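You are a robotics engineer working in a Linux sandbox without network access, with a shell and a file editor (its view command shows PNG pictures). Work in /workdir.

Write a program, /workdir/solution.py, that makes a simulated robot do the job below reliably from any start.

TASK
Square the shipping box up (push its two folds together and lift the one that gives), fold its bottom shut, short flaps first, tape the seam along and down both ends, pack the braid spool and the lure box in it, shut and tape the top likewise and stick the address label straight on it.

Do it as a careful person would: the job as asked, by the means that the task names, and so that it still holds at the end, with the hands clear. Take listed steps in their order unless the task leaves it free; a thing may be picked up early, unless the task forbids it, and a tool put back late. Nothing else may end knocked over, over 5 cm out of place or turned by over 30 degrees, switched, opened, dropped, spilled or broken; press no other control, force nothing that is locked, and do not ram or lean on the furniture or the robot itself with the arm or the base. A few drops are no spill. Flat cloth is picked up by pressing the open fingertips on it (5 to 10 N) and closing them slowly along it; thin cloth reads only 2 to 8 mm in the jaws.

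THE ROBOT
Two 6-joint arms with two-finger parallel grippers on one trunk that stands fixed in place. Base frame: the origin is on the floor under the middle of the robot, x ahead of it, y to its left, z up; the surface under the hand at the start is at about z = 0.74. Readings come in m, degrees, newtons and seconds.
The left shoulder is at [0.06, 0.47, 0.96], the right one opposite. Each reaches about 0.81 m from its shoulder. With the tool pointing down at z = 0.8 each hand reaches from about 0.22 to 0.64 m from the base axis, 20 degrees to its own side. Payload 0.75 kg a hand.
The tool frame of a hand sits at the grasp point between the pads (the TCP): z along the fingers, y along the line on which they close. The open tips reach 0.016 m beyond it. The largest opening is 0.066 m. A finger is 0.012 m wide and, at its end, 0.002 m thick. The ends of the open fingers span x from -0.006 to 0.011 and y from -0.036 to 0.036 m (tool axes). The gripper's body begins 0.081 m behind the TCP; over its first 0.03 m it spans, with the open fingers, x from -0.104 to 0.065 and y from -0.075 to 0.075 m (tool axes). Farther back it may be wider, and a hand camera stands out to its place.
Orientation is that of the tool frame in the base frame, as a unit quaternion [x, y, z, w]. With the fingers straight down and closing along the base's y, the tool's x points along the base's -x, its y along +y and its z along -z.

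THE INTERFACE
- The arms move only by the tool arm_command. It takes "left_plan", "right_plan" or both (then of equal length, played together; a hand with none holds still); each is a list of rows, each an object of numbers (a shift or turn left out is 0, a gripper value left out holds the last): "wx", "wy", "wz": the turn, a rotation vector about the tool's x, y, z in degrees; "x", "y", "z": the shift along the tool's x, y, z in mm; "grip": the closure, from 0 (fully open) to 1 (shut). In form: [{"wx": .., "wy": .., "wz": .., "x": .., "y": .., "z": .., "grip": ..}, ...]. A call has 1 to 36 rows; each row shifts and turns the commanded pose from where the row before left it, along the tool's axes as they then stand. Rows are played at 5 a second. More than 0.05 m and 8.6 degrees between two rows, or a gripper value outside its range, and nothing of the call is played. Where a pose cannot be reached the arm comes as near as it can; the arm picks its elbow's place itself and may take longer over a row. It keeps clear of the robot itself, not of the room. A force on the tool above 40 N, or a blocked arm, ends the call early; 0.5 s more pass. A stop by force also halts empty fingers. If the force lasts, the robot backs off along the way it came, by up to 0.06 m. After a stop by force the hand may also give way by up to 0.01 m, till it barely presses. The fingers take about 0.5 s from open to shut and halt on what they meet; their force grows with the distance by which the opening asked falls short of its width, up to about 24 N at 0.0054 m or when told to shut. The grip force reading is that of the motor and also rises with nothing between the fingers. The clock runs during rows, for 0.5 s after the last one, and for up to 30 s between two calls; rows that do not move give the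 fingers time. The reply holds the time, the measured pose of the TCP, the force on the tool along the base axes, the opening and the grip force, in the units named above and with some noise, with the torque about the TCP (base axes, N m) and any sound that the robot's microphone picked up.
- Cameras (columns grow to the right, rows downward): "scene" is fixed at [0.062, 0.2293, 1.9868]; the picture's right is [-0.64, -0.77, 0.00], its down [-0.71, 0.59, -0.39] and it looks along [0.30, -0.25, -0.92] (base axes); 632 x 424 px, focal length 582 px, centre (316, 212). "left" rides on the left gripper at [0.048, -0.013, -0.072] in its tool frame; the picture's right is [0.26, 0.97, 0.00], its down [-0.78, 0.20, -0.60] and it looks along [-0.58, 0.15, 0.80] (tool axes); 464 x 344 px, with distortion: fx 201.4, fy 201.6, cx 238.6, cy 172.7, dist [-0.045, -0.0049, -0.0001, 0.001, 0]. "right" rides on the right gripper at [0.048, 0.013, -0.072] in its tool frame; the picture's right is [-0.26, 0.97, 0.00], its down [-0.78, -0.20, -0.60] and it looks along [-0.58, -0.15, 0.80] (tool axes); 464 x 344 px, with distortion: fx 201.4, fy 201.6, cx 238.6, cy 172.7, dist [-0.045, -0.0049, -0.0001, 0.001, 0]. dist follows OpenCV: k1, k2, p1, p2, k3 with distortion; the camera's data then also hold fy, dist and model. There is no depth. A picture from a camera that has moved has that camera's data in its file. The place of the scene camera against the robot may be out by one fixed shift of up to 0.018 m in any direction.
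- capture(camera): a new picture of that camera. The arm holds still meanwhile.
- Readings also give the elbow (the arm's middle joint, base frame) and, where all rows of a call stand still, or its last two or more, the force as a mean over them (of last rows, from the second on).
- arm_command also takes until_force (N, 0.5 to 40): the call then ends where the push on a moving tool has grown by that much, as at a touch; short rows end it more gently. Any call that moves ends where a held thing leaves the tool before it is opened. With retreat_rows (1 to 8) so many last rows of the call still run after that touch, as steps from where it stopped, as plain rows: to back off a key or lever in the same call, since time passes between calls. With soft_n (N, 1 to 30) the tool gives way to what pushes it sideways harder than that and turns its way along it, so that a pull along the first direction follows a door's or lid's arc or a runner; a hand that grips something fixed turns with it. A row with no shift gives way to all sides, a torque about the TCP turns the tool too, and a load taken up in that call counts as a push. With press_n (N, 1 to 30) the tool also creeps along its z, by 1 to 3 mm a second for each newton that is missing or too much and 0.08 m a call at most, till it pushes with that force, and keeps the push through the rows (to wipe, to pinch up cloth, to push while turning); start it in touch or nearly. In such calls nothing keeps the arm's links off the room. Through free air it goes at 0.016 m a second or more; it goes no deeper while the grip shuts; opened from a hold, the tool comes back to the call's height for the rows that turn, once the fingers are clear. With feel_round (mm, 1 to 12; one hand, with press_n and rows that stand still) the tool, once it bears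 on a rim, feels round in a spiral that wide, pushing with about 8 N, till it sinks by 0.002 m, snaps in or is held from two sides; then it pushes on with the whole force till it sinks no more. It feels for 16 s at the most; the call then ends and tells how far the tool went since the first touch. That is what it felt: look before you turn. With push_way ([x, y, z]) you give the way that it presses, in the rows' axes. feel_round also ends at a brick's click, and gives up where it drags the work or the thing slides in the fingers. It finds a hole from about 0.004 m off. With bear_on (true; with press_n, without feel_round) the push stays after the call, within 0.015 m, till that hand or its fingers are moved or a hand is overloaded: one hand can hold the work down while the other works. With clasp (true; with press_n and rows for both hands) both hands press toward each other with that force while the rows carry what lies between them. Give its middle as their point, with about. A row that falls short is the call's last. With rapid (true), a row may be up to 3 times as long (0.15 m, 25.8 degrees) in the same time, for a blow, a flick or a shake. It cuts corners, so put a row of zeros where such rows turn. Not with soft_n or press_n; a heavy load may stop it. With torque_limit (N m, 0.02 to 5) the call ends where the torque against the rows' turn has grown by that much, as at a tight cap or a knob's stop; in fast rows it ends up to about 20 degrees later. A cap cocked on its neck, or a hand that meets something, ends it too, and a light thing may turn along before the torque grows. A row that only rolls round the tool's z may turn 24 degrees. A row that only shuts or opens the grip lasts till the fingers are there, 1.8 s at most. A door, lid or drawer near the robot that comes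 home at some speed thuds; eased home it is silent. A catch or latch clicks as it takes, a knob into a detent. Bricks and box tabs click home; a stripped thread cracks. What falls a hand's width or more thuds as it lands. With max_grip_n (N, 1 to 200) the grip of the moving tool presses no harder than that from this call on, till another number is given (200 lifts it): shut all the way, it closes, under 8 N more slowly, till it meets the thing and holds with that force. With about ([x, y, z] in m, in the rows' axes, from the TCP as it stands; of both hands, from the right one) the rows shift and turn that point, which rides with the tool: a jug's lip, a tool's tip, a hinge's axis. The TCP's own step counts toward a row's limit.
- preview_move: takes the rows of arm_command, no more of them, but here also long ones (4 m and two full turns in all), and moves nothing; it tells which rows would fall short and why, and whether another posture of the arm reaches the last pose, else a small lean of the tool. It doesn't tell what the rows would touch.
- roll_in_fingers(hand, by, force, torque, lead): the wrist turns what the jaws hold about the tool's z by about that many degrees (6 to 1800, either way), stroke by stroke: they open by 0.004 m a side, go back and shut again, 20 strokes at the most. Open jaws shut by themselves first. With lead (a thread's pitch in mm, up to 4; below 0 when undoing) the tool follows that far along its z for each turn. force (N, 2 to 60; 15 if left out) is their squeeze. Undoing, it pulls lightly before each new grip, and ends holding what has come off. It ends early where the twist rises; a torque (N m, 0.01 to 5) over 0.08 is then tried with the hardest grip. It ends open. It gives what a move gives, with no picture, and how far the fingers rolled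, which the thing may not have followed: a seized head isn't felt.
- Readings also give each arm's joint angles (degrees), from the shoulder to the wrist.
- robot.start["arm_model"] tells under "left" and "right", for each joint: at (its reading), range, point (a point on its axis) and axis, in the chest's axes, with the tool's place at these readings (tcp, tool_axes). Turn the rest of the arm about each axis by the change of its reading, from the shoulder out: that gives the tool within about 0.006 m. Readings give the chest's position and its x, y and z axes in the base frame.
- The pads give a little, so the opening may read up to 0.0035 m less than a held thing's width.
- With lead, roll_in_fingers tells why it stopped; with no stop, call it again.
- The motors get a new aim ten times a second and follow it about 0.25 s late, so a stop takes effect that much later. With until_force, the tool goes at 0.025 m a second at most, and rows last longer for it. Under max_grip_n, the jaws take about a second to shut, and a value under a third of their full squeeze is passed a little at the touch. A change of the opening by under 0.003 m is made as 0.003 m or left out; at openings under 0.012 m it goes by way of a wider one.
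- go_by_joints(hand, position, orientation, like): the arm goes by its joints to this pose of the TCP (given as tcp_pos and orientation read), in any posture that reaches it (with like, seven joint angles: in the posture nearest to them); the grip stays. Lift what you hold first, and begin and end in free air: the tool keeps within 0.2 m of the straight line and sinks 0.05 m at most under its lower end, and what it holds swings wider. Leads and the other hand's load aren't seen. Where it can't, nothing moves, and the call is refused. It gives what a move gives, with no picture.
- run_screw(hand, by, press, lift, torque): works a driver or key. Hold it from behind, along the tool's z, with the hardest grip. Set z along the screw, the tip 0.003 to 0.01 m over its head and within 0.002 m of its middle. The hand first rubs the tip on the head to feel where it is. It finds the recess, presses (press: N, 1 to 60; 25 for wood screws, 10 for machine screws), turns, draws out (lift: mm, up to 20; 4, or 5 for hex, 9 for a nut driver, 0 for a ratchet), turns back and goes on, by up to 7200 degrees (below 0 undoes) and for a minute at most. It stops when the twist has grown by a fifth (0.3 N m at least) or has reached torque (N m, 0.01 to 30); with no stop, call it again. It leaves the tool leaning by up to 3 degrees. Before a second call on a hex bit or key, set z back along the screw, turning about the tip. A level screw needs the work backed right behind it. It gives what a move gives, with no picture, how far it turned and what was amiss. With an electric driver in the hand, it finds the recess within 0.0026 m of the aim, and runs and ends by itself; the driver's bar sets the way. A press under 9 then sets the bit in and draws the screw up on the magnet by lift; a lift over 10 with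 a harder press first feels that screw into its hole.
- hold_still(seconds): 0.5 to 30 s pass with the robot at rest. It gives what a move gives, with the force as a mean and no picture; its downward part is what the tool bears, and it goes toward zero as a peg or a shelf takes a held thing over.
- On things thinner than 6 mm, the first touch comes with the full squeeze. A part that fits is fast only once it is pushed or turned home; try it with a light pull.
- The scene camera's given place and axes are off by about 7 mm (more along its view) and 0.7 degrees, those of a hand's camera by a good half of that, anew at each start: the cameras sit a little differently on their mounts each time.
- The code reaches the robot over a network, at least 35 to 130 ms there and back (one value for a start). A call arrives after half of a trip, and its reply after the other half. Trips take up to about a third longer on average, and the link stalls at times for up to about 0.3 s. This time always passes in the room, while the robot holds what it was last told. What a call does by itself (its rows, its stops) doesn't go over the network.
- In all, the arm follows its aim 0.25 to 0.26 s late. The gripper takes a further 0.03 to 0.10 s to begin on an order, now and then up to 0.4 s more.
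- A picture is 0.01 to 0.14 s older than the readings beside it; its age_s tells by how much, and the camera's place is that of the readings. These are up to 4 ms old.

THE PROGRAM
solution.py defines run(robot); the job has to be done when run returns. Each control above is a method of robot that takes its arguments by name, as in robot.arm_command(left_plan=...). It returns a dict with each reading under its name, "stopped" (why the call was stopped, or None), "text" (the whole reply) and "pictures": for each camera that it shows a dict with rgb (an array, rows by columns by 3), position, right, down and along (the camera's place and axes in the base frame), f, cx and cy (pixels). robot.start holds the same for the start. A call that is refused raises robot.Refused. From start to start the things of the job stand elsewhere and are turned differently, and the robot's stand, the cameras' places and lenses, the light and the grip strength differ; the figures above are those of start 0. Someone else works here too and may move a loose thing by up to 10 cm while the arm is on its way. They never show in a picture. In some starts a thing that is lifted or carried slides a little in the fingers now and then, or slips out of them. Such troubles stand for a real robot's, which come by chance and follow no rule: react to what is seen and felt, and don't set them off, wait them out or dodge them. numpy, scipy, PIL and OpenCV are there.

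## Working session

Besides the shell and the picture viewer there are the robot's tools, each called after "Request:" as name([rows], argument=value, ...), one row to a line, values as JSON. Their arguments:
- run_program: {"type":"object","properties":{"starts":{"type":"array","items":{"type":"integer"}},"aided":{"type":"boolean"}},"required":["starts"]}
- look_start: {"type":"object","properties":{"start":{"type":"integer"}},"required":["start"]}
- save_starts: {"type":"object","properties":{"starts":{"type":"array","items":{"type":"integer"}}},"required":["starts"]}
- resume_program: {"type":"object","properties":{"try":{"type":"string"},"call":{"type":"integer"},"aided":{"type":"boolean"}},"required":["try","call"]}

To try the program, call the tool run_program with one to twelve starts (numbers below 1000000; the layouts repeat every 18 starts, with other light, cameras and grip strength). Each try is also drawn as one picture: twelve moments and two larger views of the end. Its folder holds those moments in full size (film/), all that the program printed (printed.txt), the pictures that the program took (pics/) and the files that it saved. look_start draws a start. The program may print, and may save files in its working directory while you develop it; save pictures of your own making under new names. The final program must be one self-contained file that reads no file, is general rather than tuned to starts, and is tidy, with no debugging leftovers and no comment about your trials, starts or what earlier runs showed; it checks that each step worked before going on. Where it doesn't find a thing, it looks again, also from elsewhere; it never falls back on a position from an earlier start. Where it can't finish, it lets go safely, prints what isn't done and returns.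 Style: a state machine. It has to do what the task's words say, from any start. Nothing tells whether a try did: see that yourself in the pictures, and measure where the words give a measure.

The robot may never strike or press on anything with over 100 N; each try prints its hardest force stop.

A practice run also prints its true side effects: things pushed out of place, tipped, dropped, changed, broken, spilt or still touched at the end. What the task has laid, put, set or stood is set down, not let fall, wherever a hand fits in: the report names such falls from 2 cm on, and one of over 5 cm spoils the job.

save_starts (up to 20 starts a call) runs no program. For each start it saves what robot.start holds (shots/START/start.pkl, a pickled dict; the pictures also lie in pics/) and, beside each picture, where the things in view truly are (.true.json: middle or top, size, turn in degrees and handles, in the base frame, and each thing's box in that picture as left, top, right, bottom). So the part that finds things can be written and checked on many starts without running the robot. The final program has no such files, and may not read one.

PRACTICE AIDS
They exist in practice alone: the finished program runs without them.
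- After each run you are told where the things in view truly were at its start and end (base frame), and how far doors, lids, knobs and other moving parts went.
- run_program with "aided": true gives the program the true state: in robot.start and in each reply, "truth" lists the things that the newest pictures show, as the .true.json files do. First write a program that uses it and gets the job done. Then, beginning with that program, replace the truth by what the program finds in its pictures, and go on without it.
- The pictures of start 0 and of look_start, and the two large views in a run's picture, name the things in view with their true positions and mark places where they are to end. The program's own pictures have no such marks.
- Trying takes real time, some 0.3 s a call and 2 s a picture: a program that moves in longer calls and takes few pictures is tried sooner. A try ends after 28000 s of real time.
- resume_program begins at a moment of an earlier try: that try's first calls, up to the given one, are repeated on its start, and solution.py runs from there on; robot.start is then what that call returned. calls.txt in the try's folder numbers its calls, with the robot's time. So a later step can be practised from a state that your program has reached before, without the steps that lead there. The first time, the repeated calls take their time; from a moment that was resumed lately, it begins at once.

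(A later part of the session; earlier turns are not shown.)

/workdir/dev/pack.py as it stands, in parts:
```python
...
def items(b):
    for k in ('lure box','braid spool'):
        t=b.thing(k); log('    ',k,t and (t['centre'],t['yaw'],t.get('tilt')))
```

View /tmp/sheet.png

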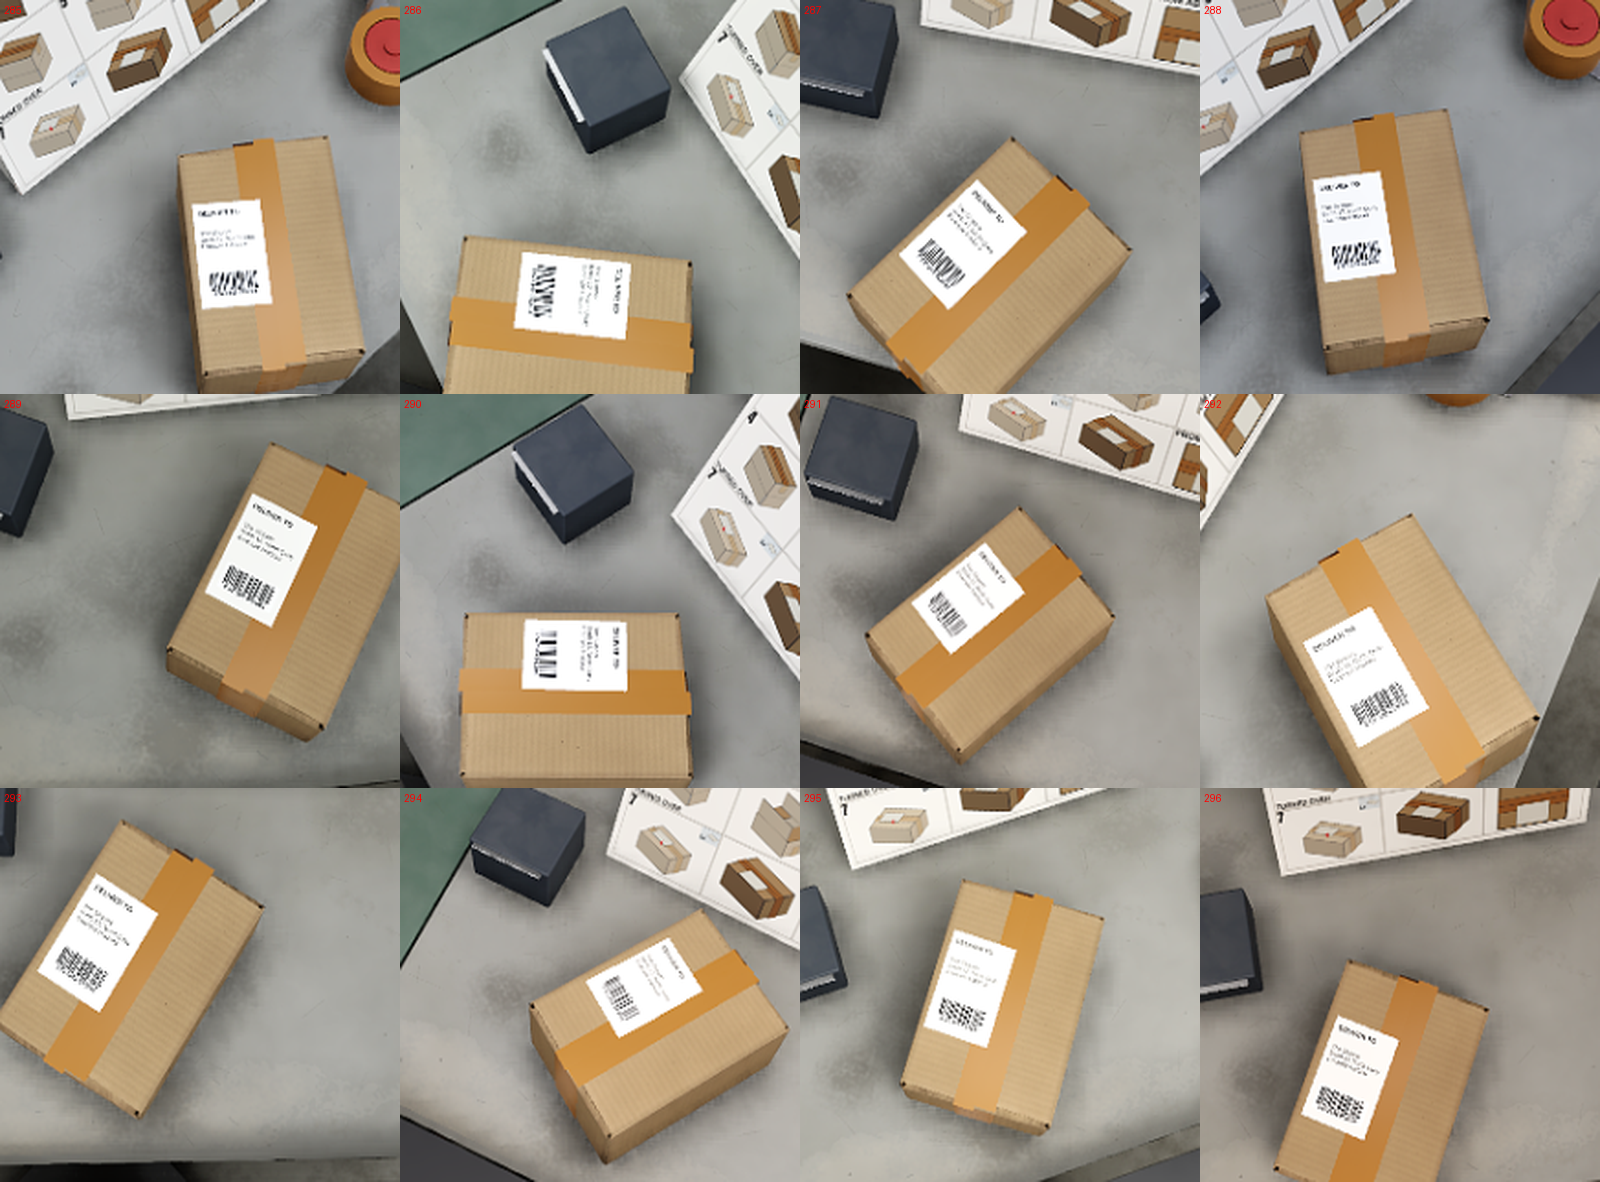

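View /tmp/ends1.png

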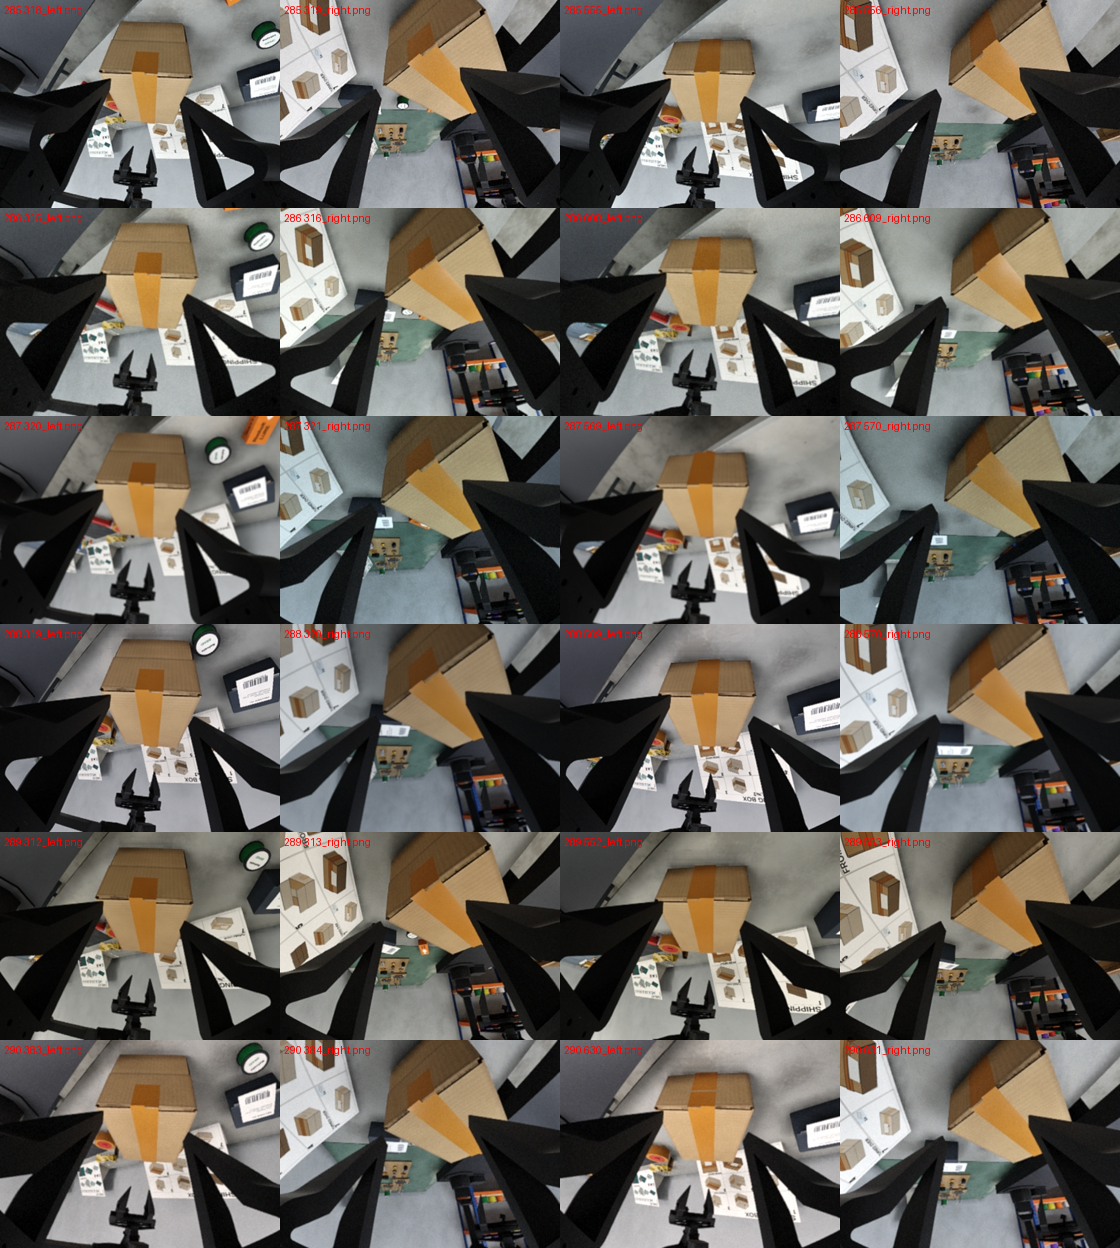

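View /tmp/ends2.png

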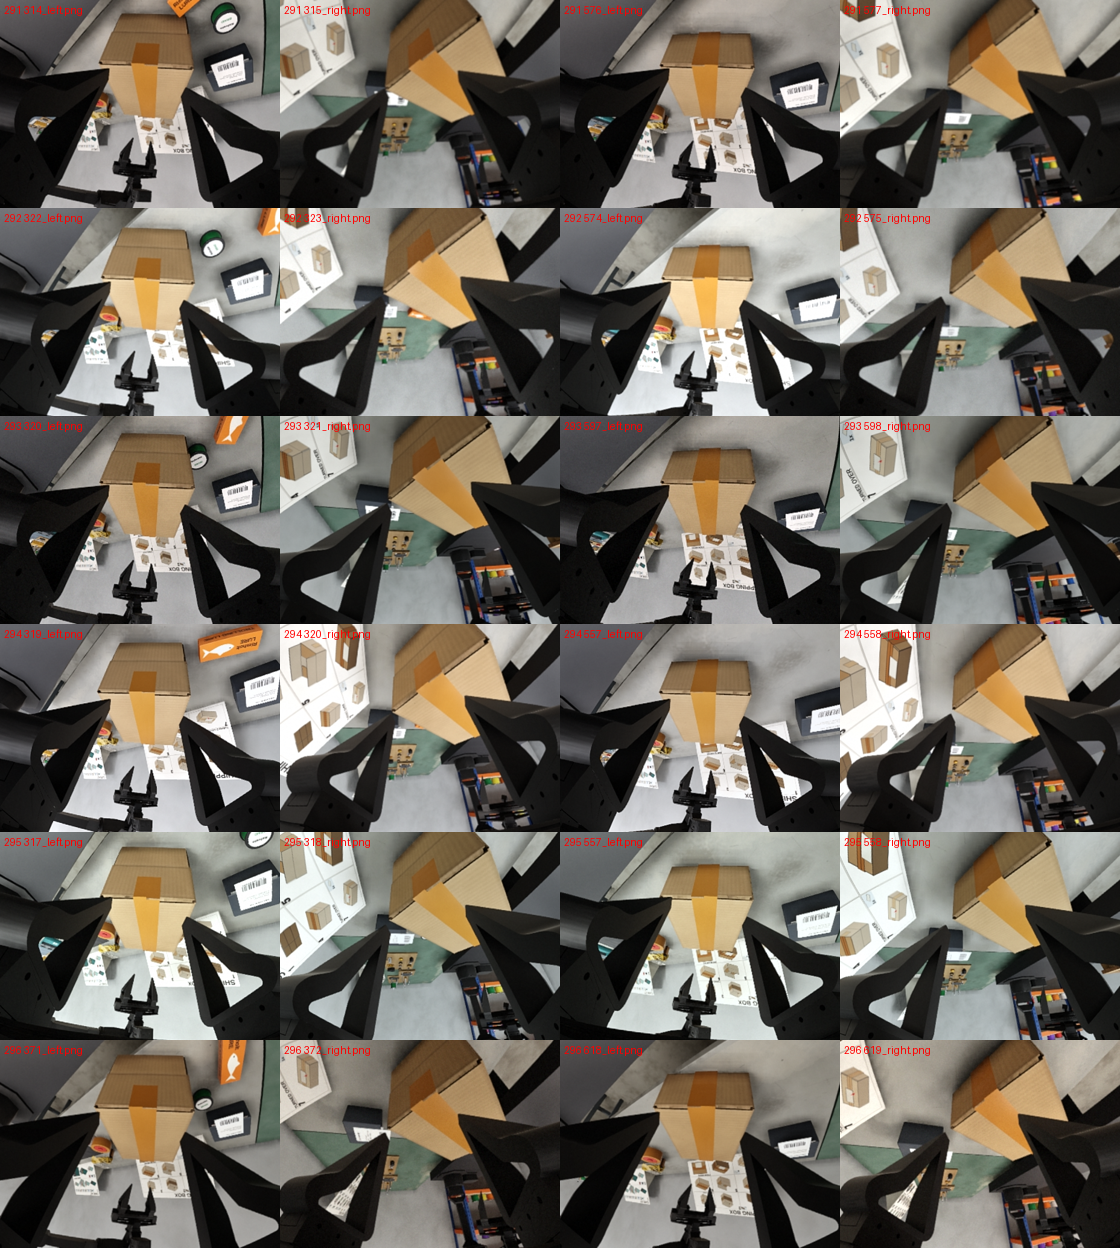

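View /tmp/a.png

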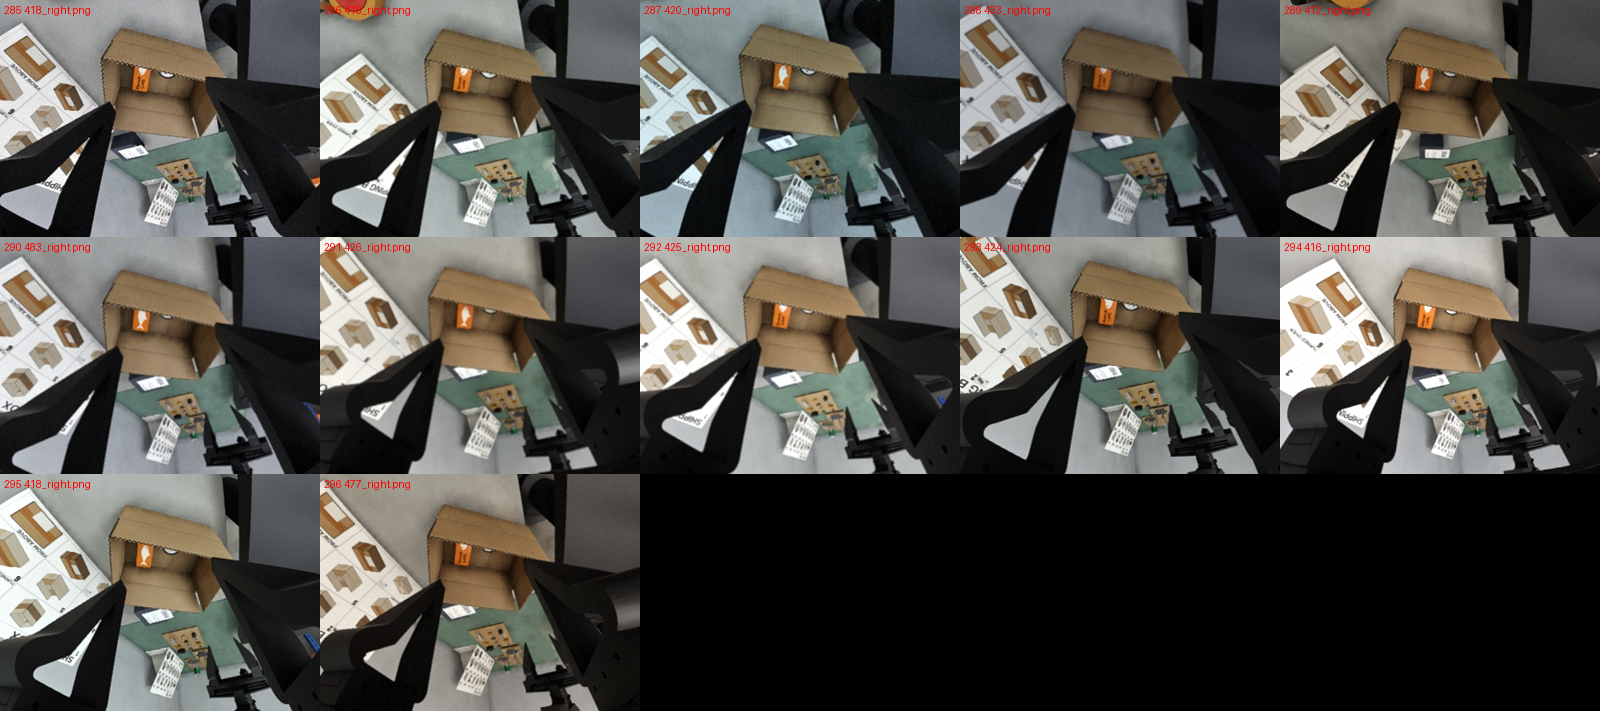

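```bash
cd /workdir && for s in $(seq 285 296); do echo "== $s: $(wc -l < runs/166_start$s/calls.txt) calls"; cat runs/166_start$s/printed.txt; done; ls runs/166_start290; head -20 runs/166_start290/calls.txt
```

```text
== 285: 574 calls
The box is packed, taped and labelled.
== 286: 629 calls
Trouble in fetch_gun: stopped in row 17 (right hand): the held thing left the tool; the commanded pose is now the measured one
The box is packed, taped and labelled.
== 287: 585 calls
The box is packed, taped and labelled.
== 288: 588 calls
The box is packed, taped and labelled.
== 289: 572 calls
The box is packed, taped and labelled.
== 290: 645 calls
The box is packed, taped and labelled.
== 291: 606 calls
The box is packed, taped and labelled.
== 292: 592 calls
The box is packed, taped and labelled.
== 293: 612 calls
Trouble in fetch_gun: stopped in row 7 (right hand): the held thing left the tool; the commanded pose is now the measured one
The box is packed, taped and labelled.
== 294: 577 calls
The box is packed, taped and labelled.
== 295: 577 calls
The box is packed, taped and labelled.
== 296: 637 calls
The box is packed, taped and labelled.
calls.txt
film
film.png
pics
printed.txt
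solution.py
1 1.5 s go_by_joints
2 3.7 s go_by_joints
3 5.1 s arm_command
4 5.2 s capture
5 9.2 s arm_command
6 9.3 s capture
7 17.2 s arm_command
8 18.8 s arm_command
9 18.8 s capture
10 22.2 s arm_command
11 22.3 s capture
12 28.9 s arm_command
13 29.0 s capture
14 34.2 s arm_command
15 34.3 s capture
16 37.3 s arm_command
17 37.4 s capture
18 42.4 s arm_command
19 42.4 s capture
20 49.1 s arm_command
```

```bash
cd /workdir && python3 - <<'E'
import glob,os
for s in (285,288,290,291,292,296):
    fs=sorted(glob.glob(f'runs/166_start{s}/pics/*.png'),key=lambda f:int(os.path.basename(f).split('_')[0]))
    print(s,' '.join(os.path.basename(f).split('_')[0].lstrip('0')+os.path.basename(f).split('_')[1][0] for f in fs))
    print()
E
grep -n "^class \|^    def \|^def " solution.py | sed -n 1,260p
```

```text
285 s l r 5s 7l 11l 13l 17l 20l 22l 25l 28l 33r 35r 38r 42r 45r 48r 52r 54r 57s 62l 63s 66r 67s 68s 69l 70r 74s 75l 76r 84s 85l 86r 88s 89l 90r 136s 137l 138r 151s 152l 167s 168l 169r 171s 178s 179l 180r 220s 222r 223s 226r 233r 238l 239r 240l 242r 243l 251r 252l 254r 255l 260r 261l 265s 268r 271r 278r 280r 282r 284r 287r 289r 291r 293r 295r 297r 307r 315r 317s 318l 319r 322s 341s 342l 343r 346l 347s 352l 358l 361s 362l 371s 376l 377s 381l 388l 391s 392l 401s 406s 407l 408r 416s 417l 418r 420s 426s 427l 428r 466s 468r 469s 472r 476r 481l 482r 483l 485r 486l 494r 495l 497r 498l 500r 501l 506r 507l 511s 514r 517r 524r 526r 528r 530r 532r 534r 544r 552r 554s 555l 556r 559l 560s 563l 564s 574s 575r 579r 580s 584r 585s 599s 600r 613s 614r

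288 s l r 4s 6l 10l 12l 16l 19l 21l 24l 27l 32r 34r 37r 41r 44r 47r 51r 53r 56s 61l 62s 65r 66s 67s 68l 69r 73s 74l 75r 84s 85l 86r 88s 89l 90r 135s 136l 137r 150s 151l 166s 167l 168r 170s 177s 178l 179r 219s 221r 222s 224r 229r 236l 237r 238l 240r 241l 248r 249l 251r 252l 258r 259l 263s 266r 269r 276r 278r 280r 282r 285r 287r 289r 291r 293r 295r 306r 314r 318s 319l 320r 323s 342s 343l 344r 352s 353l 354r 357l 358s 363l 371l 374s 375l 384s 389l 390s 395l 403l 406s 407l 416s 421s 422l 423r 431s 432l 433r 435s 441s 442l 443r 481s 483r 484s 486r 492r 498l 499r 500l 502r 503l 510r 511l 514r 515l 520r 521l 525s 528r 531r 538r 540r 542r 544r 546r 557r 565r 568s 569l 570r 573l 574s 577l 578s 589s 590r 593r 594s 598r 599s 613s 614r 627s 628r

290 s l r 5s 7l 11l 14l 17l 20l 22l 25l 28l 33r 35r 38r 42r 45r 48r 52r 54r 57s 62l 63s 66r 67s 68s 69l 70r 74s 75l 76r 84s 85l 86r 88s 89l 90r 122s 123l 124r 126l 127s 132r 133s 134s 135l 136r 140s 141l 142r 149s 150l 151r 153s 154l 155r 199s 200l 201r 213s 214l 229s 230l 231r 233s 240s 241l 242r 281s 283r 284s 286r 292r 299l 300r 301l 303r 304l 311r 312l 314r 315l 320r 321l 326s 329r 332r 339r 341r 343r 345r 347r 349r 351r 353r 355r 358r 370r 379r 382s 383l 384r 387s 406s 407l 408r 411l 412s 415l 423l 426s 427l 436s 441l 442s 447l 453l 456s 457l 466s 471s 472l 473r 481s 482l 483r 485s 491s 492l 493r 531s 533r 534s 536r 541r 547l 548r 549l 551r 552l 559r 560l 562r 563l 568r 569l 574s 577r 580r 587r 589r 591r 593r 595r 597r 601r 603r 605r 607r 618r 626r 629s 630l 631r 634l 635s 638l 639s 650s 651r 654r 655s 658r 659s 673s 674r 687s 688r

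291 s l r 4s 6l 10l 12l 15l 18l 20l 23l 26l 31r 33r 36r 40r 43r 46r 50r 52r 55s 60l 61s 64r 65s 66s 67l 68r 72s 73l 74r 81s 82l 83r 85s 86l 87r 134s 135l 136r 150s 151l 166s 167l 168r 170s 177s 178l 179r 219s 221r 222s 224r 229r 236l 237r 238l 240r 241l 248r 249l 251r 252l 258r 259l 263s 266r 269r 276r 278r 280r 282r 285r 287r 289r 300r 308r 313s 314l 315r 318s 337s 338l 339r 342l 343s 348l 351l 352s 357l 365l 368s 369l 378s 383l 384s 388l 396l 399s 400l 409s 414s 415l 416r 424s 425l 426r 428s 434s 435l 436r 474s 476r 477s 479r 485r 491l 492r 493l 495r 496l 504r 505l 507r 508l 510r 511l 516r 517l 521s 524r 527r 534r 536r 538r 540r 542r 544r 546r 548r 550r 552r 563r 571r 575s 576l 577r 580l 581s 587s 590l 591s 594l 595s 606s 607r 611r 612s 616r 617s 631s 632r 645s 646r

292 s l r 4s 6l 10l 13l 16l 19l 21l 24l 27l 32r 34r 37r 41r 44r 47r 51r 53r 56s 61l 62s 65r 66s 67s 68l 69r 73s 74l 75r 84s 85l 86r 88s 89l 90r 136s 137l 138r 151s 152l 167s 168l 169r 171s 178s 179l 180r 220s 222r 223s 225r 231r 238l 239r 240l 242r 243l 251r 252l 254r 255l 260r 261l 265s 268r 271r 278r 280r 282r 284r 287r 289r 291r 293r 295r 297r 308r 316r 321s 322l 323r 326s 345s 346l 347r 350l 351s 353l 354s 359l 365l 368s 369l 378s 383l 384s 389l 395l 398s 399l 408s 413s 414l 415r 423s 424l 425r 427s 433s 434l 435r 473s 475r 476s 478r 484r 490l 491r 492l 494r 495l 503r 504l 506r 507l 512r 513l 517s 520r 523r 530r 532r 534r 536r 538r 542r 544r 546r 548r 550r 561r 569r 573s 574l 575r 578l 579s 582l 583s 594s 595r 597r 598s 602r 603s 617s 618r 631s 632r

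296 s l r 4s 6l 10l 12l 15l 18l 20l 23l 26l 31r 33r 36r 40r 43r 46r 50r 52r 55s 60l 61s 64r 65s 66s 67l 68r 72s 73l 74r 83s 84l 85r 87s 88l 89r 119s 120l 121r 123l 124s 129r 130s 131s 132l 133r 136s 137l 138r 145s 146l 147r 149s 150l 151r 194s 195l 196r 209s 210l 225s 226l 227r 229s 236s 237l 238r 277s 279r 280s 282r 287r 294l 295r 296l 298r 299l 306r 307l 309r 310l 315r 316l 321s 324r 327r 334r 336r 338r 340r 342r 344r 346r 357r 366r 370s 371l 372r 376s 395s 396l 397r 400l 401s 406l 414l 417s 418l 427s 432l 433s 438l 446l 450s 451l 460s 465s 466l 467r 475s 476l 477r 479s 485s 486l 487r 525s 527r 528s 530r 536r 542l 543r 544l 546r 547l 554r 555l 557r 558l 564r 565l 569s 572r 575r 582r 584r 586r 588r 590r 592r 594r 605r 613r 617s 618l 619r 622l 623s 626l 627s 638s 639r 642r 643s 647r 648s 662s 663r 676s 677r

24:class Trouble(Exception):
28:def V(*values):
32:def unit(v):
36:def sind(degrees):
40:def cosd(degrees):
44:def heading(v):
48:def wrap(degrees, period=360):
52:def turn(vector):
57:def rot(axis, degrees):
61:def turn_of(R):
65:def frame_y(z, y):
72:def frame_x(z, x):
83:def lean(toward, degrees, R=DOWN):
88:def at(point, R, offset=TIP):
93:def shifted(pose, by):
97:def backed(pose, by):
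101:def blend(a, b, part):
105:def steps_between(a, b, shift, angle):
110:def line(a, b, n):
114:def chain(start, poses, shift=0.03, angle=6.0):
130:def fk(hand, q):
140:def stretch(hand, pose):
144:def within_reach(hand, pose):
151:def ik(hand, pose, near=None):
166:def margin(hand, pose):
172:def jacobian(hand, q):
181:def slab(x0, x1, y0, y1, z0, z1):
186:def rod(a, b, radius):
191:def blocks(slabs, p=np.zeros(3), R=np.eye(3)):
197:def joined(*groups):
201:def finger_slabs(opening):
216:def hand_points(pose):
220:def clearance(points, solids):
235:class Arm:
242:    def __init__(self, hand):
248:    def unload(self):
251:    def true_pose(self, q):
255:    def joints(self, pose, near=None):
258:    def sag(self, q):
264:    def aim(self, pose):
277:def row(a, b, grip):
283:class Blocked(Trouble):
287:class Body:
290:    def __init__(self, robot):
295:    def call(self, name, **arguments):
302:    def read_pose(self, hand):
305:    def read_joints(self, hand):
310:    def joints(self, hand):
313:    def pose(self, hand):
316:    def want(self, hand):
319:    def lag(self, hand):
323:    def opening(self, hand):
326:    def outline(self, seen_by):
336:    def reset(self, hand, pose=None):
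348:    def commands(self, paths):
361:    def play(self, grip=None, max_grip_n=None, **paths):
375:    def start_afresh(self, *hands):
382:    def move(self, step=0.03, rows=1, grip=None, max_grip_n=None, **goals):
389:    def shift(self, step=0.03, **shifts):
392:    def grip(self, force=None, **closures):
395:    def joint_path(self, hand, goal, floor):
407:    def swing(self, floor=1.0, grip=None, **goals):
411:    def settle(self, *hands, within=0.0015):
424:    def track(self, every=3, **paths):
432:    def exert(self, hand, *forces):
436:    def press(self, hand, force):
439:    def relax(self, *hands):
443:    def wait(self, seconds):
452:class Picture:
455:    def __init__(self, camera, data, tint=None):
472:    def grey_tint(rgb):
487:    def colour(self, name):
502:    def sample(self, image, pixels):
510:    def depth(self, points):
513:    def project(self, points):
517:    def inside(self, pixels):
520:    def hits(self, pixels, solids):
531:    def shows(self, points):
536:    def hidden(self):
544:    def edges(self, colour, pixels, normals, reach):
558:class Shape:
562:    def __init__(self, colour, build, discs=(), pitch=0.012):
565:    def edge_points(self, solids):
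586:    def points(solids, ids, places):
589:    def outline(self, picture, values, whole=False):
612:    def landmarks(self, picture, values):
618:    def fit(self, pictures, values, spread, reaches=(12, 6, 3, 3), adjust=None, extra=None, also=()):
662:    def evidence(self, pictures, values):
672:    def search(self, pictures, values, shift, yaw, step=0.008):
701:class Thing:
704:    def __init__(self, *parts):
708:    def pose(base, x):
711:    def shapes(self, base):
715:    def fit(self, pictures, pose, spread, reaches=(24, 12, 6, 3, 3)):
721:    def refit(self, pictures, pose):
727:    def find(self, pictures, middle, shift, yaw):
736:def prism(middle, radius, half_height, n):
742:def disc(middle, radius):
769:def obstacles(pictures, *things):
775:def lost_gun(pictures, fallen):
793:class Box:
800:    def __init__(self, middle, axes, corner=90.0, flaps=np.zeros(8)):
803:    def values(self):
806:    def changed(self, x):
811:    def opened(self, corner):
817:    def moved(self, middle, axes=None, corner=None):
820:    def toward(self, other, part):
824:    def way_to(self, other, shift=0.012, angle=3.0):
829:    def near(self, other, shift, angle):
832:    def shape(self):
835:    def side(self):
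839:    def panels(self):
855:    def yaw(self):
858:    def rim(self):
862:    def on_front(self, x, y, z=0.0):
866:    def on_back(self, x, y, z=0.0):
871:def by_seam(box, picture):
885:def tape_shown(pictures, rim, along, down):
899:class Eyes:
906:    def __init__(self, body):
910:    def take(self, *cameras):
926:    def place(picture, error):
935:    def fingertips(self, pictures):
947:    def calibrate(self, pictures, box):
971:    def recalibrate(self, pictures, box, spread):
993:def look(hand, target, R, distance, above=14):
999:def blank_hold(hand, box, aside, z):
1006:def fold_push(hand, box, out=0.0, up=0.0):
1019:def slid(box, corner):
1026:def pushed_open(box, corner):
1034:def push_place(box, solids, enough):
1036:    def footprint(one):
1039:    def room(goal):
1051:def back_pinch(box, splay, radius=0.073):
1056:def astride_flap(box):
1062:def front_pinch(box, splay, radius=0.062):
1067:def clear_splay(box):
1072:def flap_pinch(hand, box, splay):
1077:def back_brace(rim, z, splay=0.0):
1085:def short_push(rim, end, inward, z, leaning):
1092:def short_sweep(rim, end):
1103:def long_push(rim, side, fold, z=0.0):
1115:def facing(toward, leaning):
1120:def wrist_toward(point, toward, leaning):
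1124:def straddle(rim, across, z):
1130:def side_hold(rim, z):
1136:def clasp(hand, key, gap=0.0):
1146:def end_look(hand, rim):
1154:def nudge(hand, rim, out, z, along=0.0):
1161:def label_pinch(point, along, pitch, slant):
1166:def label_look(rim):
1171:def dab(point, S):
1175:def item_grip(place, offset, turned, leaning, tilt, aside):
1182:def droop(item, picture):
1184:    def fit(leaning):
1192:def roomiest(item, place, solids, enough, missed):
1195:    def room(manner):
1207:def way_out(bulk, place, grip, solids):
1213:    def room(by):
1219:def gun_axes(S, tilt):
1224:def gun_tool(G, pitch):
1228:def gun_grip(gun, raised, tip=V(0.004, 0, -0.018)):
1234:def gun_by_end(gun, raised, drag, upturned):
1243:def gun_aloft(gun):
1249:def grippable(gun):
1293:def spread(place=0.0, height=0.0, yaw=0.0, tilt=0.0, corner=0.0, flaps=0.0):
1297:def at_work(box):
1302:class Job:
1305:    def __init__(self, robot):
1316:    def run(self):
1324:    def step(self, state):
1333:    def tries(self, state=None):
1338:    def recover(self):
1365:    def set_down(self):
1375:    def give_up(self):
1382:    def leave(self):
1385:    def find_box(self):
1409:    def see_box(self, cameras, *guesses, search=True, scan=(), **spreads):
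1433:    def take_past_box(self, *cameras):
1440:    def confirmed(self, thing, pictures, pose):
1445:    def gripped_as_seen(self, hand, thing, pose):
1453:    def box_has_moved(self, *cameras):
1457:    def overlook(self, middle):
1463:    def inspect(self, scan=range(4)):
1469:    def look_left(self):
1475:    def look_right(self, *views):
1483:    def park(self, *hands):
1488:    def survey(self):
1513:    def place_blank(self):
1539:    def push_folds(self):
1558:    def squeeze(self, force, across):
1562:    def lift_fold(self):
1597:    def check_open(self):
1606:    def pinch_flap(self):
1618:    def pinches_card(self, hand):
1621:    def check_pinch(self, *hands):
1625:    def lift_blank(self):
1641:    def take_front_flap(self):
1660:    def open_box(self):
1676:    def pinch_along(self, boxes):
1681:    def take_flaps(self, *hands):
1694:    def release_flaps(self, *hands):
1698:    def move_box(self, goal):
1710:    def check_square(self):
1721:    def shut_end(self):
1726:    def fold_short_flaps(self):
1745:    def fold_long_flaps(self):
1785:    def slide_box(self):
1803:    def hold_flaps(self):
1811:    def check_flaps(self):
1826:    def straddle_flaps(self, across):
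1835:    def seek_gun(self):
1851:    def fetch_gun(self):
1876:    def topple_gun(self):
1886:    def right_gun(self):
1911:    def holds_gun(self):
1914:    def gun_pose(self, along, up, tilt, flex=0.0):
1920:    def roll(self, along, up, tilt, push=(0, 0), flex=0.0, step=0.008):
1931:    def see_roller(self, *cameras):
1948:    def start_tape(self):
1982:    def brace(self, force):
1987:    def bear_down(self, along, tilt):
1990:    def roll_on(self, along, tilt):
1994:    def roll_seam(self):
2011:    def finish_tape(self):
2036:    def roll_near_end(self, up, push):
2047:    def return_gun(self):
2075:    def check_gun(self):
2083:    def check_tape(self):
2096:    def turn_over(self):
2130:    def place_box(self):
2145:    def find_item(self, pictures, *near):
2154:    def pick_item(self):
2188:    def gets_round(self, grip):
2198:    def holds(self, item):
2201:    def place_item(self):
2233:    def put_item_back(self):
2246:    def next_item(self):
2253:    def look_inside(self):
2266:    def pick_label(self):
2292:    def make_room(self):
2302:    def lay_label(self):
2333:    def see_label(self):
2342:    def press_label(self):
2355:def run(robot):
```

```bash
cd /workdir && sed -n 1302,1385p solution.py && sed -n 1488,1625p solution.py && sed -n 2154,2200p solution.py && sed -n 2266,2302p solution.py
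python3 - <<'E'
import glob,os
from PIL import Image, ImageDraw
sel={290:['088_scene','122_scene','123_left','124_right','153_scene','199_scene'],296:['087_scene','119_scene','120_left','121_right','149_scene','194_scene'],291:['342_left','348_left','351_left','357_left','581_scene','591_scene'],292:['345_scene','350_left','351_scene','353_left','354_scene','359_left']}
sh=Image.new('RGB',(320*6,225*len(sel)))
for y,(s,ns) in enumerate(sel.items()):
    for x,n in enumerate(ns):
        im=Image.open(f'runs/166_start{s}/pics/{n}.png').convert('RGB').resize((320,225))
        ImageDraw.Draw(im).text((4,4),f'{s} {n}',fill=(255,0,0)); sh.paste(im,(x*320,y*225))
sh.save('/tmp/b.png')
E
```

```text
class Job:
    """The state machine: each state does one step, checks it, and returns the next state."""

    def __init__(self, robot):
        self.body = Body(robot)
        self.eyes = Eyes(self.body)
        self.box, self.end = Box((0.42, -0.17, FLAT_Z), FLAT, 2), 0
        self.overbend, self.roller_force = 144, 7
        self.pictures = self.hanging = self.item = self.picked = None
        self.gun = self.gun_home = self.errand = self.held = self.seat = self.aside = self.level = None
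        self.gun_astray, self.packed, self.droop, self.slant = False, 0, 0.0, 0.0
        self.bearing, self.way_back, self.missed = (), [], []
        self.state, self.failed, self.done, self.visits = 'survey', None, 0, {}

    def run(self):
        while self.state:
            key = self.state, self.end + self.packed
            self.visits[key] = self.visits.get(key, 0) + 1
            self.state = self.step(self.state) if self.visits[key] <= MOST_VISITS else self.give_up()
        undone = STEPS[self.done:] + ('put the tape gun back',) * self.gun_astray
        print('Not done: ' + ', '.join(undone) if undone else 'The box is packed, taped and labelled.')

    def step(self, state):
        try:
            return getattr(self, state)()
        except (Trouble, self.body.robot.Refused) as trouble:
            print(f'Trouble in {state}: {trouble}')
            if state != 'recover':
                self.failed = state
            return 'recover'

    def tries(self, state=None):
        return self.visits.get((state or self.state, self.end + self.packed), 0)

    # ---- getting out of trouble

    def recover(self):
        """Sets down and lets go what the hands bear, and takes them up into free air."""
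        body = self.body
        with contextlib.suppress(Blocked):
            self.set_down()
        body.relax(*HANDS)
        for hand in HANDS:
            astride = self.failed == 'pinch_flap' and hand == 'right'
            if astride or (self.pinches_card(hand) and self.failed != 'lay_label'):
                self.release_flaps(hand)
            elif hand in self.bearing:
                body.move(rows=8, grip={hand: 0}, max_grip_n=200, **{hand: backed(body.want(hand), 0.005)})
        self.bearing = ()
        low = [hand for hand in HANDS if steps_between(body.want(hand), PARK[hand], 0.05, 20) > 1]
        for back in (0.03, 0) if low else ():
            lift = np.clip(1.14 - min(body.want(hand)[0][2] for hand in low), 0, 0.12)
            clear = {hand: shifted(backed(body.want(hand), back), lift * Z) for hand in low}
            with contextlib.suppress(Blocked):
                body.move(0.015, **{hand: within_reach(hand, pose) for hand, pose in clear.items()})
                break
        for hand in HANDS:
            try:
                body.reset(hand)
            except body.robot.Refused:
                body.reset(hand, PARK[hand])
        return AFTER_TROUBLE.get(self.failed, self.failed)

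    def set_down(self):
        body = self.body
        way_back, self.way_back = self.way_back, []
        if way_back and self.pinches_card('right'):
            self.park('left')
            body.play(right=way_back)
        while self.bearing and all(body.lag(hand)[2] < 0.007 and hand_points(body.want(hand))[:, 2].min() > 0.755
                                   for hand in self.bearing):
            body.shift(0.005, **dict.fromkeys(self.bearing, -0.01 * Z))

    def give_up(self):
        self.failed = None
        self.step('recover')
        if self.holds_gun():
            self.step('return_gun')
        self.step('leave')

    def leave(self):
        self.park(*HANDS)

    def find_box(self):
    def survey(self):
        body, eyes = self.body, self.eyes
        for hand in HANDS:
            body.reset(hand, PARK[hand])
        body.grip(left=0, right=0)
        eyes.tints.clear()
        pictures = eyes.take('scene')
        for hand in HANDS:
            for joints in SURVEY[hand][::1 if self.tries() % 2 else -1]:
                body.swing(0.92, **{hand: fk(hand, joints)[:2]})
                pictures += eyes.take(hand)
            self.park(hand)
        pictures += eyes.take('scene')
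        shape, values = self.box.shape(), self.box.values()
        found = [shape.search([picture], values, 0.18, 35) for picture in (pictures[0], pictures[-1])]
        if min(contrast for _, contrast in found) < 0.4:
            found = [shape.search(pictures, values, 0.18, 35)] * 2
        first, last = (self.box.changed(x) for x, _ in found)
        if not first.near(last, 0.02, 8):
            return 'survey'
        self.box, share = eyes.calibrate(pictures, last)
        for hand in HANDS:
            body.reset(hand, PARK[hand])
        return 'place_blank' if share > (0.75 if self.tries() < 4 else 0.65) else 'survey'

    def place_blank(self):
        """Slides the flat box to where the hands have room at both its folds."""
        body = self.body
        solids = obstacles(self.look_left(), LURE, SPOOL, LABEL) + obstacles(self.look_right(), GUN)
        box = self.see_box(['scene', *HANDS], place=0.02, yaw=4)
        goal = push_place(box, joined(TRUNK, *solids), 0.008 + 0.004 * self.tries())
        if box.near(goal, 0.007, 3):
            return 'push_folds'
        aside = np.clip(-0.185 - min(box.middle[1], goal.middle[1]), 0, 0.06)

        def holds(z):
            return {hand: blank_hold(hand, box, aside, z) for hand in HANDS}
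        body.swing(0.85, dict.fromkeys(HANDS, 1), **holds(0.12))
        if self.box_has_moved(*HANDS):
            return 'place_blank'
        body.move(**holds(0.02))
        for hand in HANDS:
            body.press(hand, -5 * Z)
        body.move(0.004, **holds(0.005))
        way = box.way_to(goal, 0.006, 1.5) + [goal] * 3
        body.track(**{hand: [blank_hold(hand, on_way, aside, 0.005) for on_way in way] for hand in HANDS})
        body.relax(*HANDS)
        body.shift(0.015, **dict.fromkeys(HANDS, 0.1 * Z))
        box = self.see_box(['scene', *HANDS], goal, place=0.02, yaw=4)
        return 'push_folds' if box.near(goal, 0.012, 6) else 'place_blank'

    def push_folds(self):
        """Sets the fingertips down beside both folds, and pushes those together."""
        body = self.body

        def hands(up):
            return {hand: fold_push(hand, self.box, 0.006, up) for hand in HANDS}
        body.swing(self.box.middle[2] + 0.1, dict.fromkeys(HANDS, 0), **hands(0.11))
        if self.box_has_moved(*HANDS):
            return 'check_open'
        body.move(**hands(0.07))
        body.settle(*HANDS)
        for up in (0.05, 0.03, 0.012):
            body.move(0.008, **hands(up))
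            if max(np.linalg.norm(body.lag(hand)) for hand in HANDS) > 0.008:
                body.move(**hands(0.11))
                return 'check_open'
        body.move(0.003, **hands(-0.001))
        return 'lift_fold'

    def squeeze(self, force, across):
        self.body.press('left', -force * across)
        self.body.press('right', force * across)

    def lift_fold(self):
        """Lifts the right fold as it gives, while the left one slides toward it, till the box is square.
        Then it lets the box spring back as far as it will."""
        body, box = self.body, self.box
        up = 0 if box.corner > 2 else (0.0042, 0.005, 0.0034)[(self.tries() - 1) % 3] + body.lag('right')[2]
        reached, more = box.corner, 0.0

        def push(corner, force, out=0.0):
            """Gives how far the fingertips are apart, and how far the folds should be."""
            self.box = pushed_open(slid(box, reached), corner)
            apart = self.box.on_front(0, 0.12) - self.box.on_back(0, -0.12)
            self.squeeze(force, unit(apart))
            body.move(rows=8 if corner < 15 else 5, left=fold_push('left', self.box, out),
                      right=fold_push('right', self.box, out, up + 0.003 * sind(corner)))
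            tips = [p + R @ TIP_EDGE for p, R in map(body.pose, HANDS)]
            return np.linalg.norm([tips[0] - tips[1], apart], axis=1)
        push(reached, 0, 0.005)
        body.settle('right', within=0.0008)
        push(reached, 4)
        shut = push(reached, 9)
        follows = shut[0] > shut[1] - 0.02
        with contextlib.suppress(Blocked):
            while follows and reached < 94:
                reached = min(reached + (4 if reached < 5 else 6), 94)
                gave, due = shut - push(reached, np.interp(reached, (30, 90), (10, 3)) + more)
                more = np.clip(more + 70 * (due - gave), -2, 2)
                follows = 0.5 * due - 0.0025 < gave < due + 0.03
        body.wait(5)
        rest = max(box.corner, reached - 45)
        for part in np.linspace(0, 1, 7)[1:]:
            push(reached + part * (rest - reached), 1.5 * (1 - part))
        push(max(box.corner, rest - 6), 0, 0.008)
        body.move(0.015, **{hand: shifted(backed(body.want(hand), 0.03), 0.06 * Z) for hand in HANDS})
        return 'check_open'

    def check_open(self):
        self.overlook(self.box.middle + 0.05 * Z)
        box = self.see_box(['scene', *HANDS], *map(self.box.opened, (2, 20, 35, 50)), place=0.015, yaw=4, corner=5)
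        if box.corner < 7:
            self.box = box.opened(2)
            return 'place_blank'
        room = clearance(hand_points(astride_flap(box)), TRUNK)
        return 'pinch_flap' if box.corner > 26 and room > 0.009 else 'push_folds'

    def pinch_flap(self):
        """Pinches the back flap, which now stands clear of the table."""
        body, astride = self.body, astride_flap(self.box)
        body.swing(0.93, right=backed(astride, 0.042))
        body.move(0.01, right=astride)
        body.move(rows=3, right=back_pinch(self.box, 35))
        body.grip(right=1)
        if self.pinches_card('right'):
            return 'lift_blank'
        self.release_flaps('right')
        return 'check_open'

    def pinches_card(self, hand):
        return 0.001 < self.body.opening(hand) < 0.0055

    def check_pinch(self, *hands):
        if not all(map(self.pinches_card, hands)):
            raise Trouble('a flap has slipped out of the fingers')

    def lift_blank(self):
    def pick_item(self):
        body = self.body
        body.relax('left')
        pictures = self.look_left()
        item, place, share = self.find_item(pictures)
        if share < (0.48 if self.tries() < 4 else 0.33):
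            return 'look_inside' if self.tries() > 2 else 'pick_item'
        others = [later.thing for later in ITEMS[self.packed + 1:]]
        solids = joined(self.box.panels(), blocks([OPEN_BOX], *self.box.rim()), TRUNK,
                        *obstacles(pictures, LABEL, *others))
        manner = roomiest(item, place, solids, 5 + 5 * self.tries(), self.missed)
        grip = item_grip(place, item.offset, *manner)
        out = way_out(*BULK[ITEMS[self.packed].thing], place, grip, solids)
        body.swing(0.95, left=shifted(grip, 0.2 * Z))
        body.move(left=shifted(grip, 0.075 * Z))
        body.settle('left')
        near = self.confirmed(item.thing, self.take_past_box('left'), place)
        if not near:
            body.shift(left=0.125 * Z)
            return 'pick_item'
        self.item, grip = item, item_grip(near, item.offset, *manner)
        if any(self.gets_round(shifted(grip, aside * grip[1][:, 1])) for aside in (0, 0.004, -0.004)):
            body.grip(18, left=1)
        else:
            self.missed.append(manner)
        if not (self.holds(item) and self.gripped_as_seen('left', item.thing, near)):
            body.grip(left=0)
        elif out.any():
            self.picked = shifted(self.picked, out)
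            body.move(0.008, 3, left=shifted(self.picked, 0.01 * Z))
        body.press('left', Z)
        body.shift(0.02, left=0.22 * Z)
        return 'place_item' if self.holds(item) else 'place_box'

    def gets_round(self, grip):
        """Lowers the open left hand gently to a grip, and tells whether the fingers got down beside the item."""
        body, self.picked = self.body, grip
        body.move(left=shifted(grip, 0.045 * Z))
        body.settle('left')
        for up in (0.022, 0.011, 0):
            if body.lag('left')[2] < 0.004 + 0.003 * self.tries():
                body.move(0.01, left=shifted(grip, up * Z))
        return body.pose('left')[0][2] < grip[0][2] + 0.014

    def holds(self, item):
        return item.width - 0.014 < self.body.opening('left') < 0.06

    def pick_label(self):
        """Pinches the end of the label that stands out of the feeder, and draws the label off."""
        body = self.body
        self.park('right')
        label, share = LABEL.find(self.look_left(), *REGION[LABEL])
        if share < 0.5:
            return 'pick_label'

        def pinch(x, z):
            return label_pinch(label[0] + label[1] @ V(x - 0.057, 0, z), label[1][:, 0], 16, self.slant)
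        self.slant = max(-10, heading(label[0] - SHOULDER['left']) + 18 - heading(label[1][:, 0]))
        room = min(clearance(hand_points(pinch(x, 0)), self.box.panels()) for x in (-0.035, -0.01, 0.014))
        if room < 0.02 and self.tries() < 3:
            return 'make_room'
        body.swing(0.9, {'left': 0.4}, left=pinch(-0.05, 0.07))
        label = self.confirmed(LABEL, self.eyes.take('left', 'scene'), label)
        if not label:
            return 'pick_label'
        body.move(left=pinch(-0.03, 0.008))
        body.settle('left')
        body.move(0.008, left=pinch(0.014, -0.001))
        body.grip(200, left=1)
        for x, z in ((-0.006, 0.007), (-0.026, 0.017), (-0.036, 0.06), (-0.036, 0.14)):
            body.move(0.01, left=pinch(x, z))
        return 'lay_label'

    def make_room(self):
        """Pushes the shut box away from the feeder."""
        body, rim = self.body, self.box.rim()
        body.swing(0.88, left=nudge('left', rim, 0.11, 0.04))
        for step, out, z in ((0.015, 0.105, -0.025), (0.005, 0.045, -0.025), (0.015, 0.08, 0.05)):
            body.move(step, left=nudge('left', rim, out, z))
        self.park('left')
        self.see_box(['scene'], self.box.moved(self.box.middle - 0.04 * rim[1][:, 1]), place=0.02, yaw=8)
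        return 'pick_label'

    def lay_label(self):
```

View /tmp/b.png

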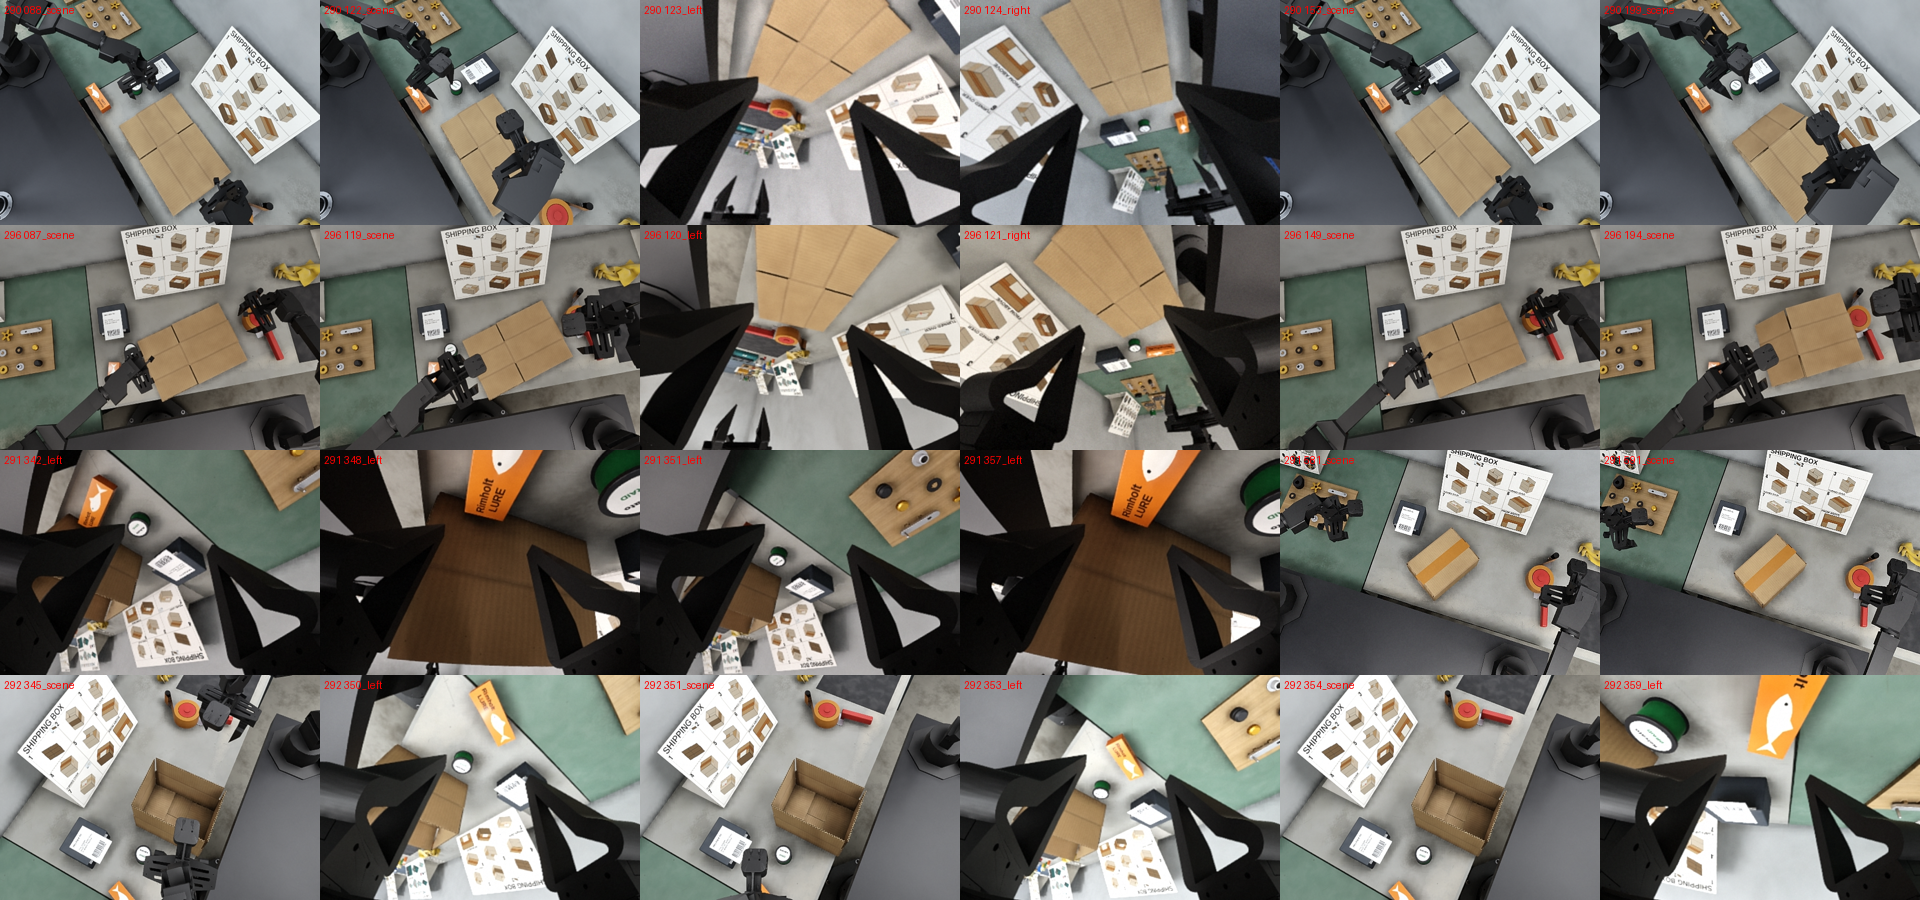

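```bash
cd /workdir && md5sum solution.py runs/166_start*/solution.py | awk '{print $1}' | sort | uniq -c && grep -n "^import\|^from" solution.py; grep -n -i "truth\|open(\|pickle\|\.save\|imwrite\|np\.load" solution.py; python3 -c "import ast;ast.parse(open('solution.py').read());print('parses')"
```

```text
     13 f80e76c440f82cbbd8e30695fee247c0
7:import contextlib
8:import copy
9:import itertools
10:import math
11:from collections import namedtuple
13:import cv2
14:import numpy as np
15:from scipy.spatial.transform import Rotation
1026:def pushed_open(box, corner):
1041:        hands.append(fold_push('left', pushed_open(slid(goal, 85), 85), 0.008))
1571:            self.box = pushed_open(slid(box, reached), corner)
1597:    def check_open(self):
parses
```

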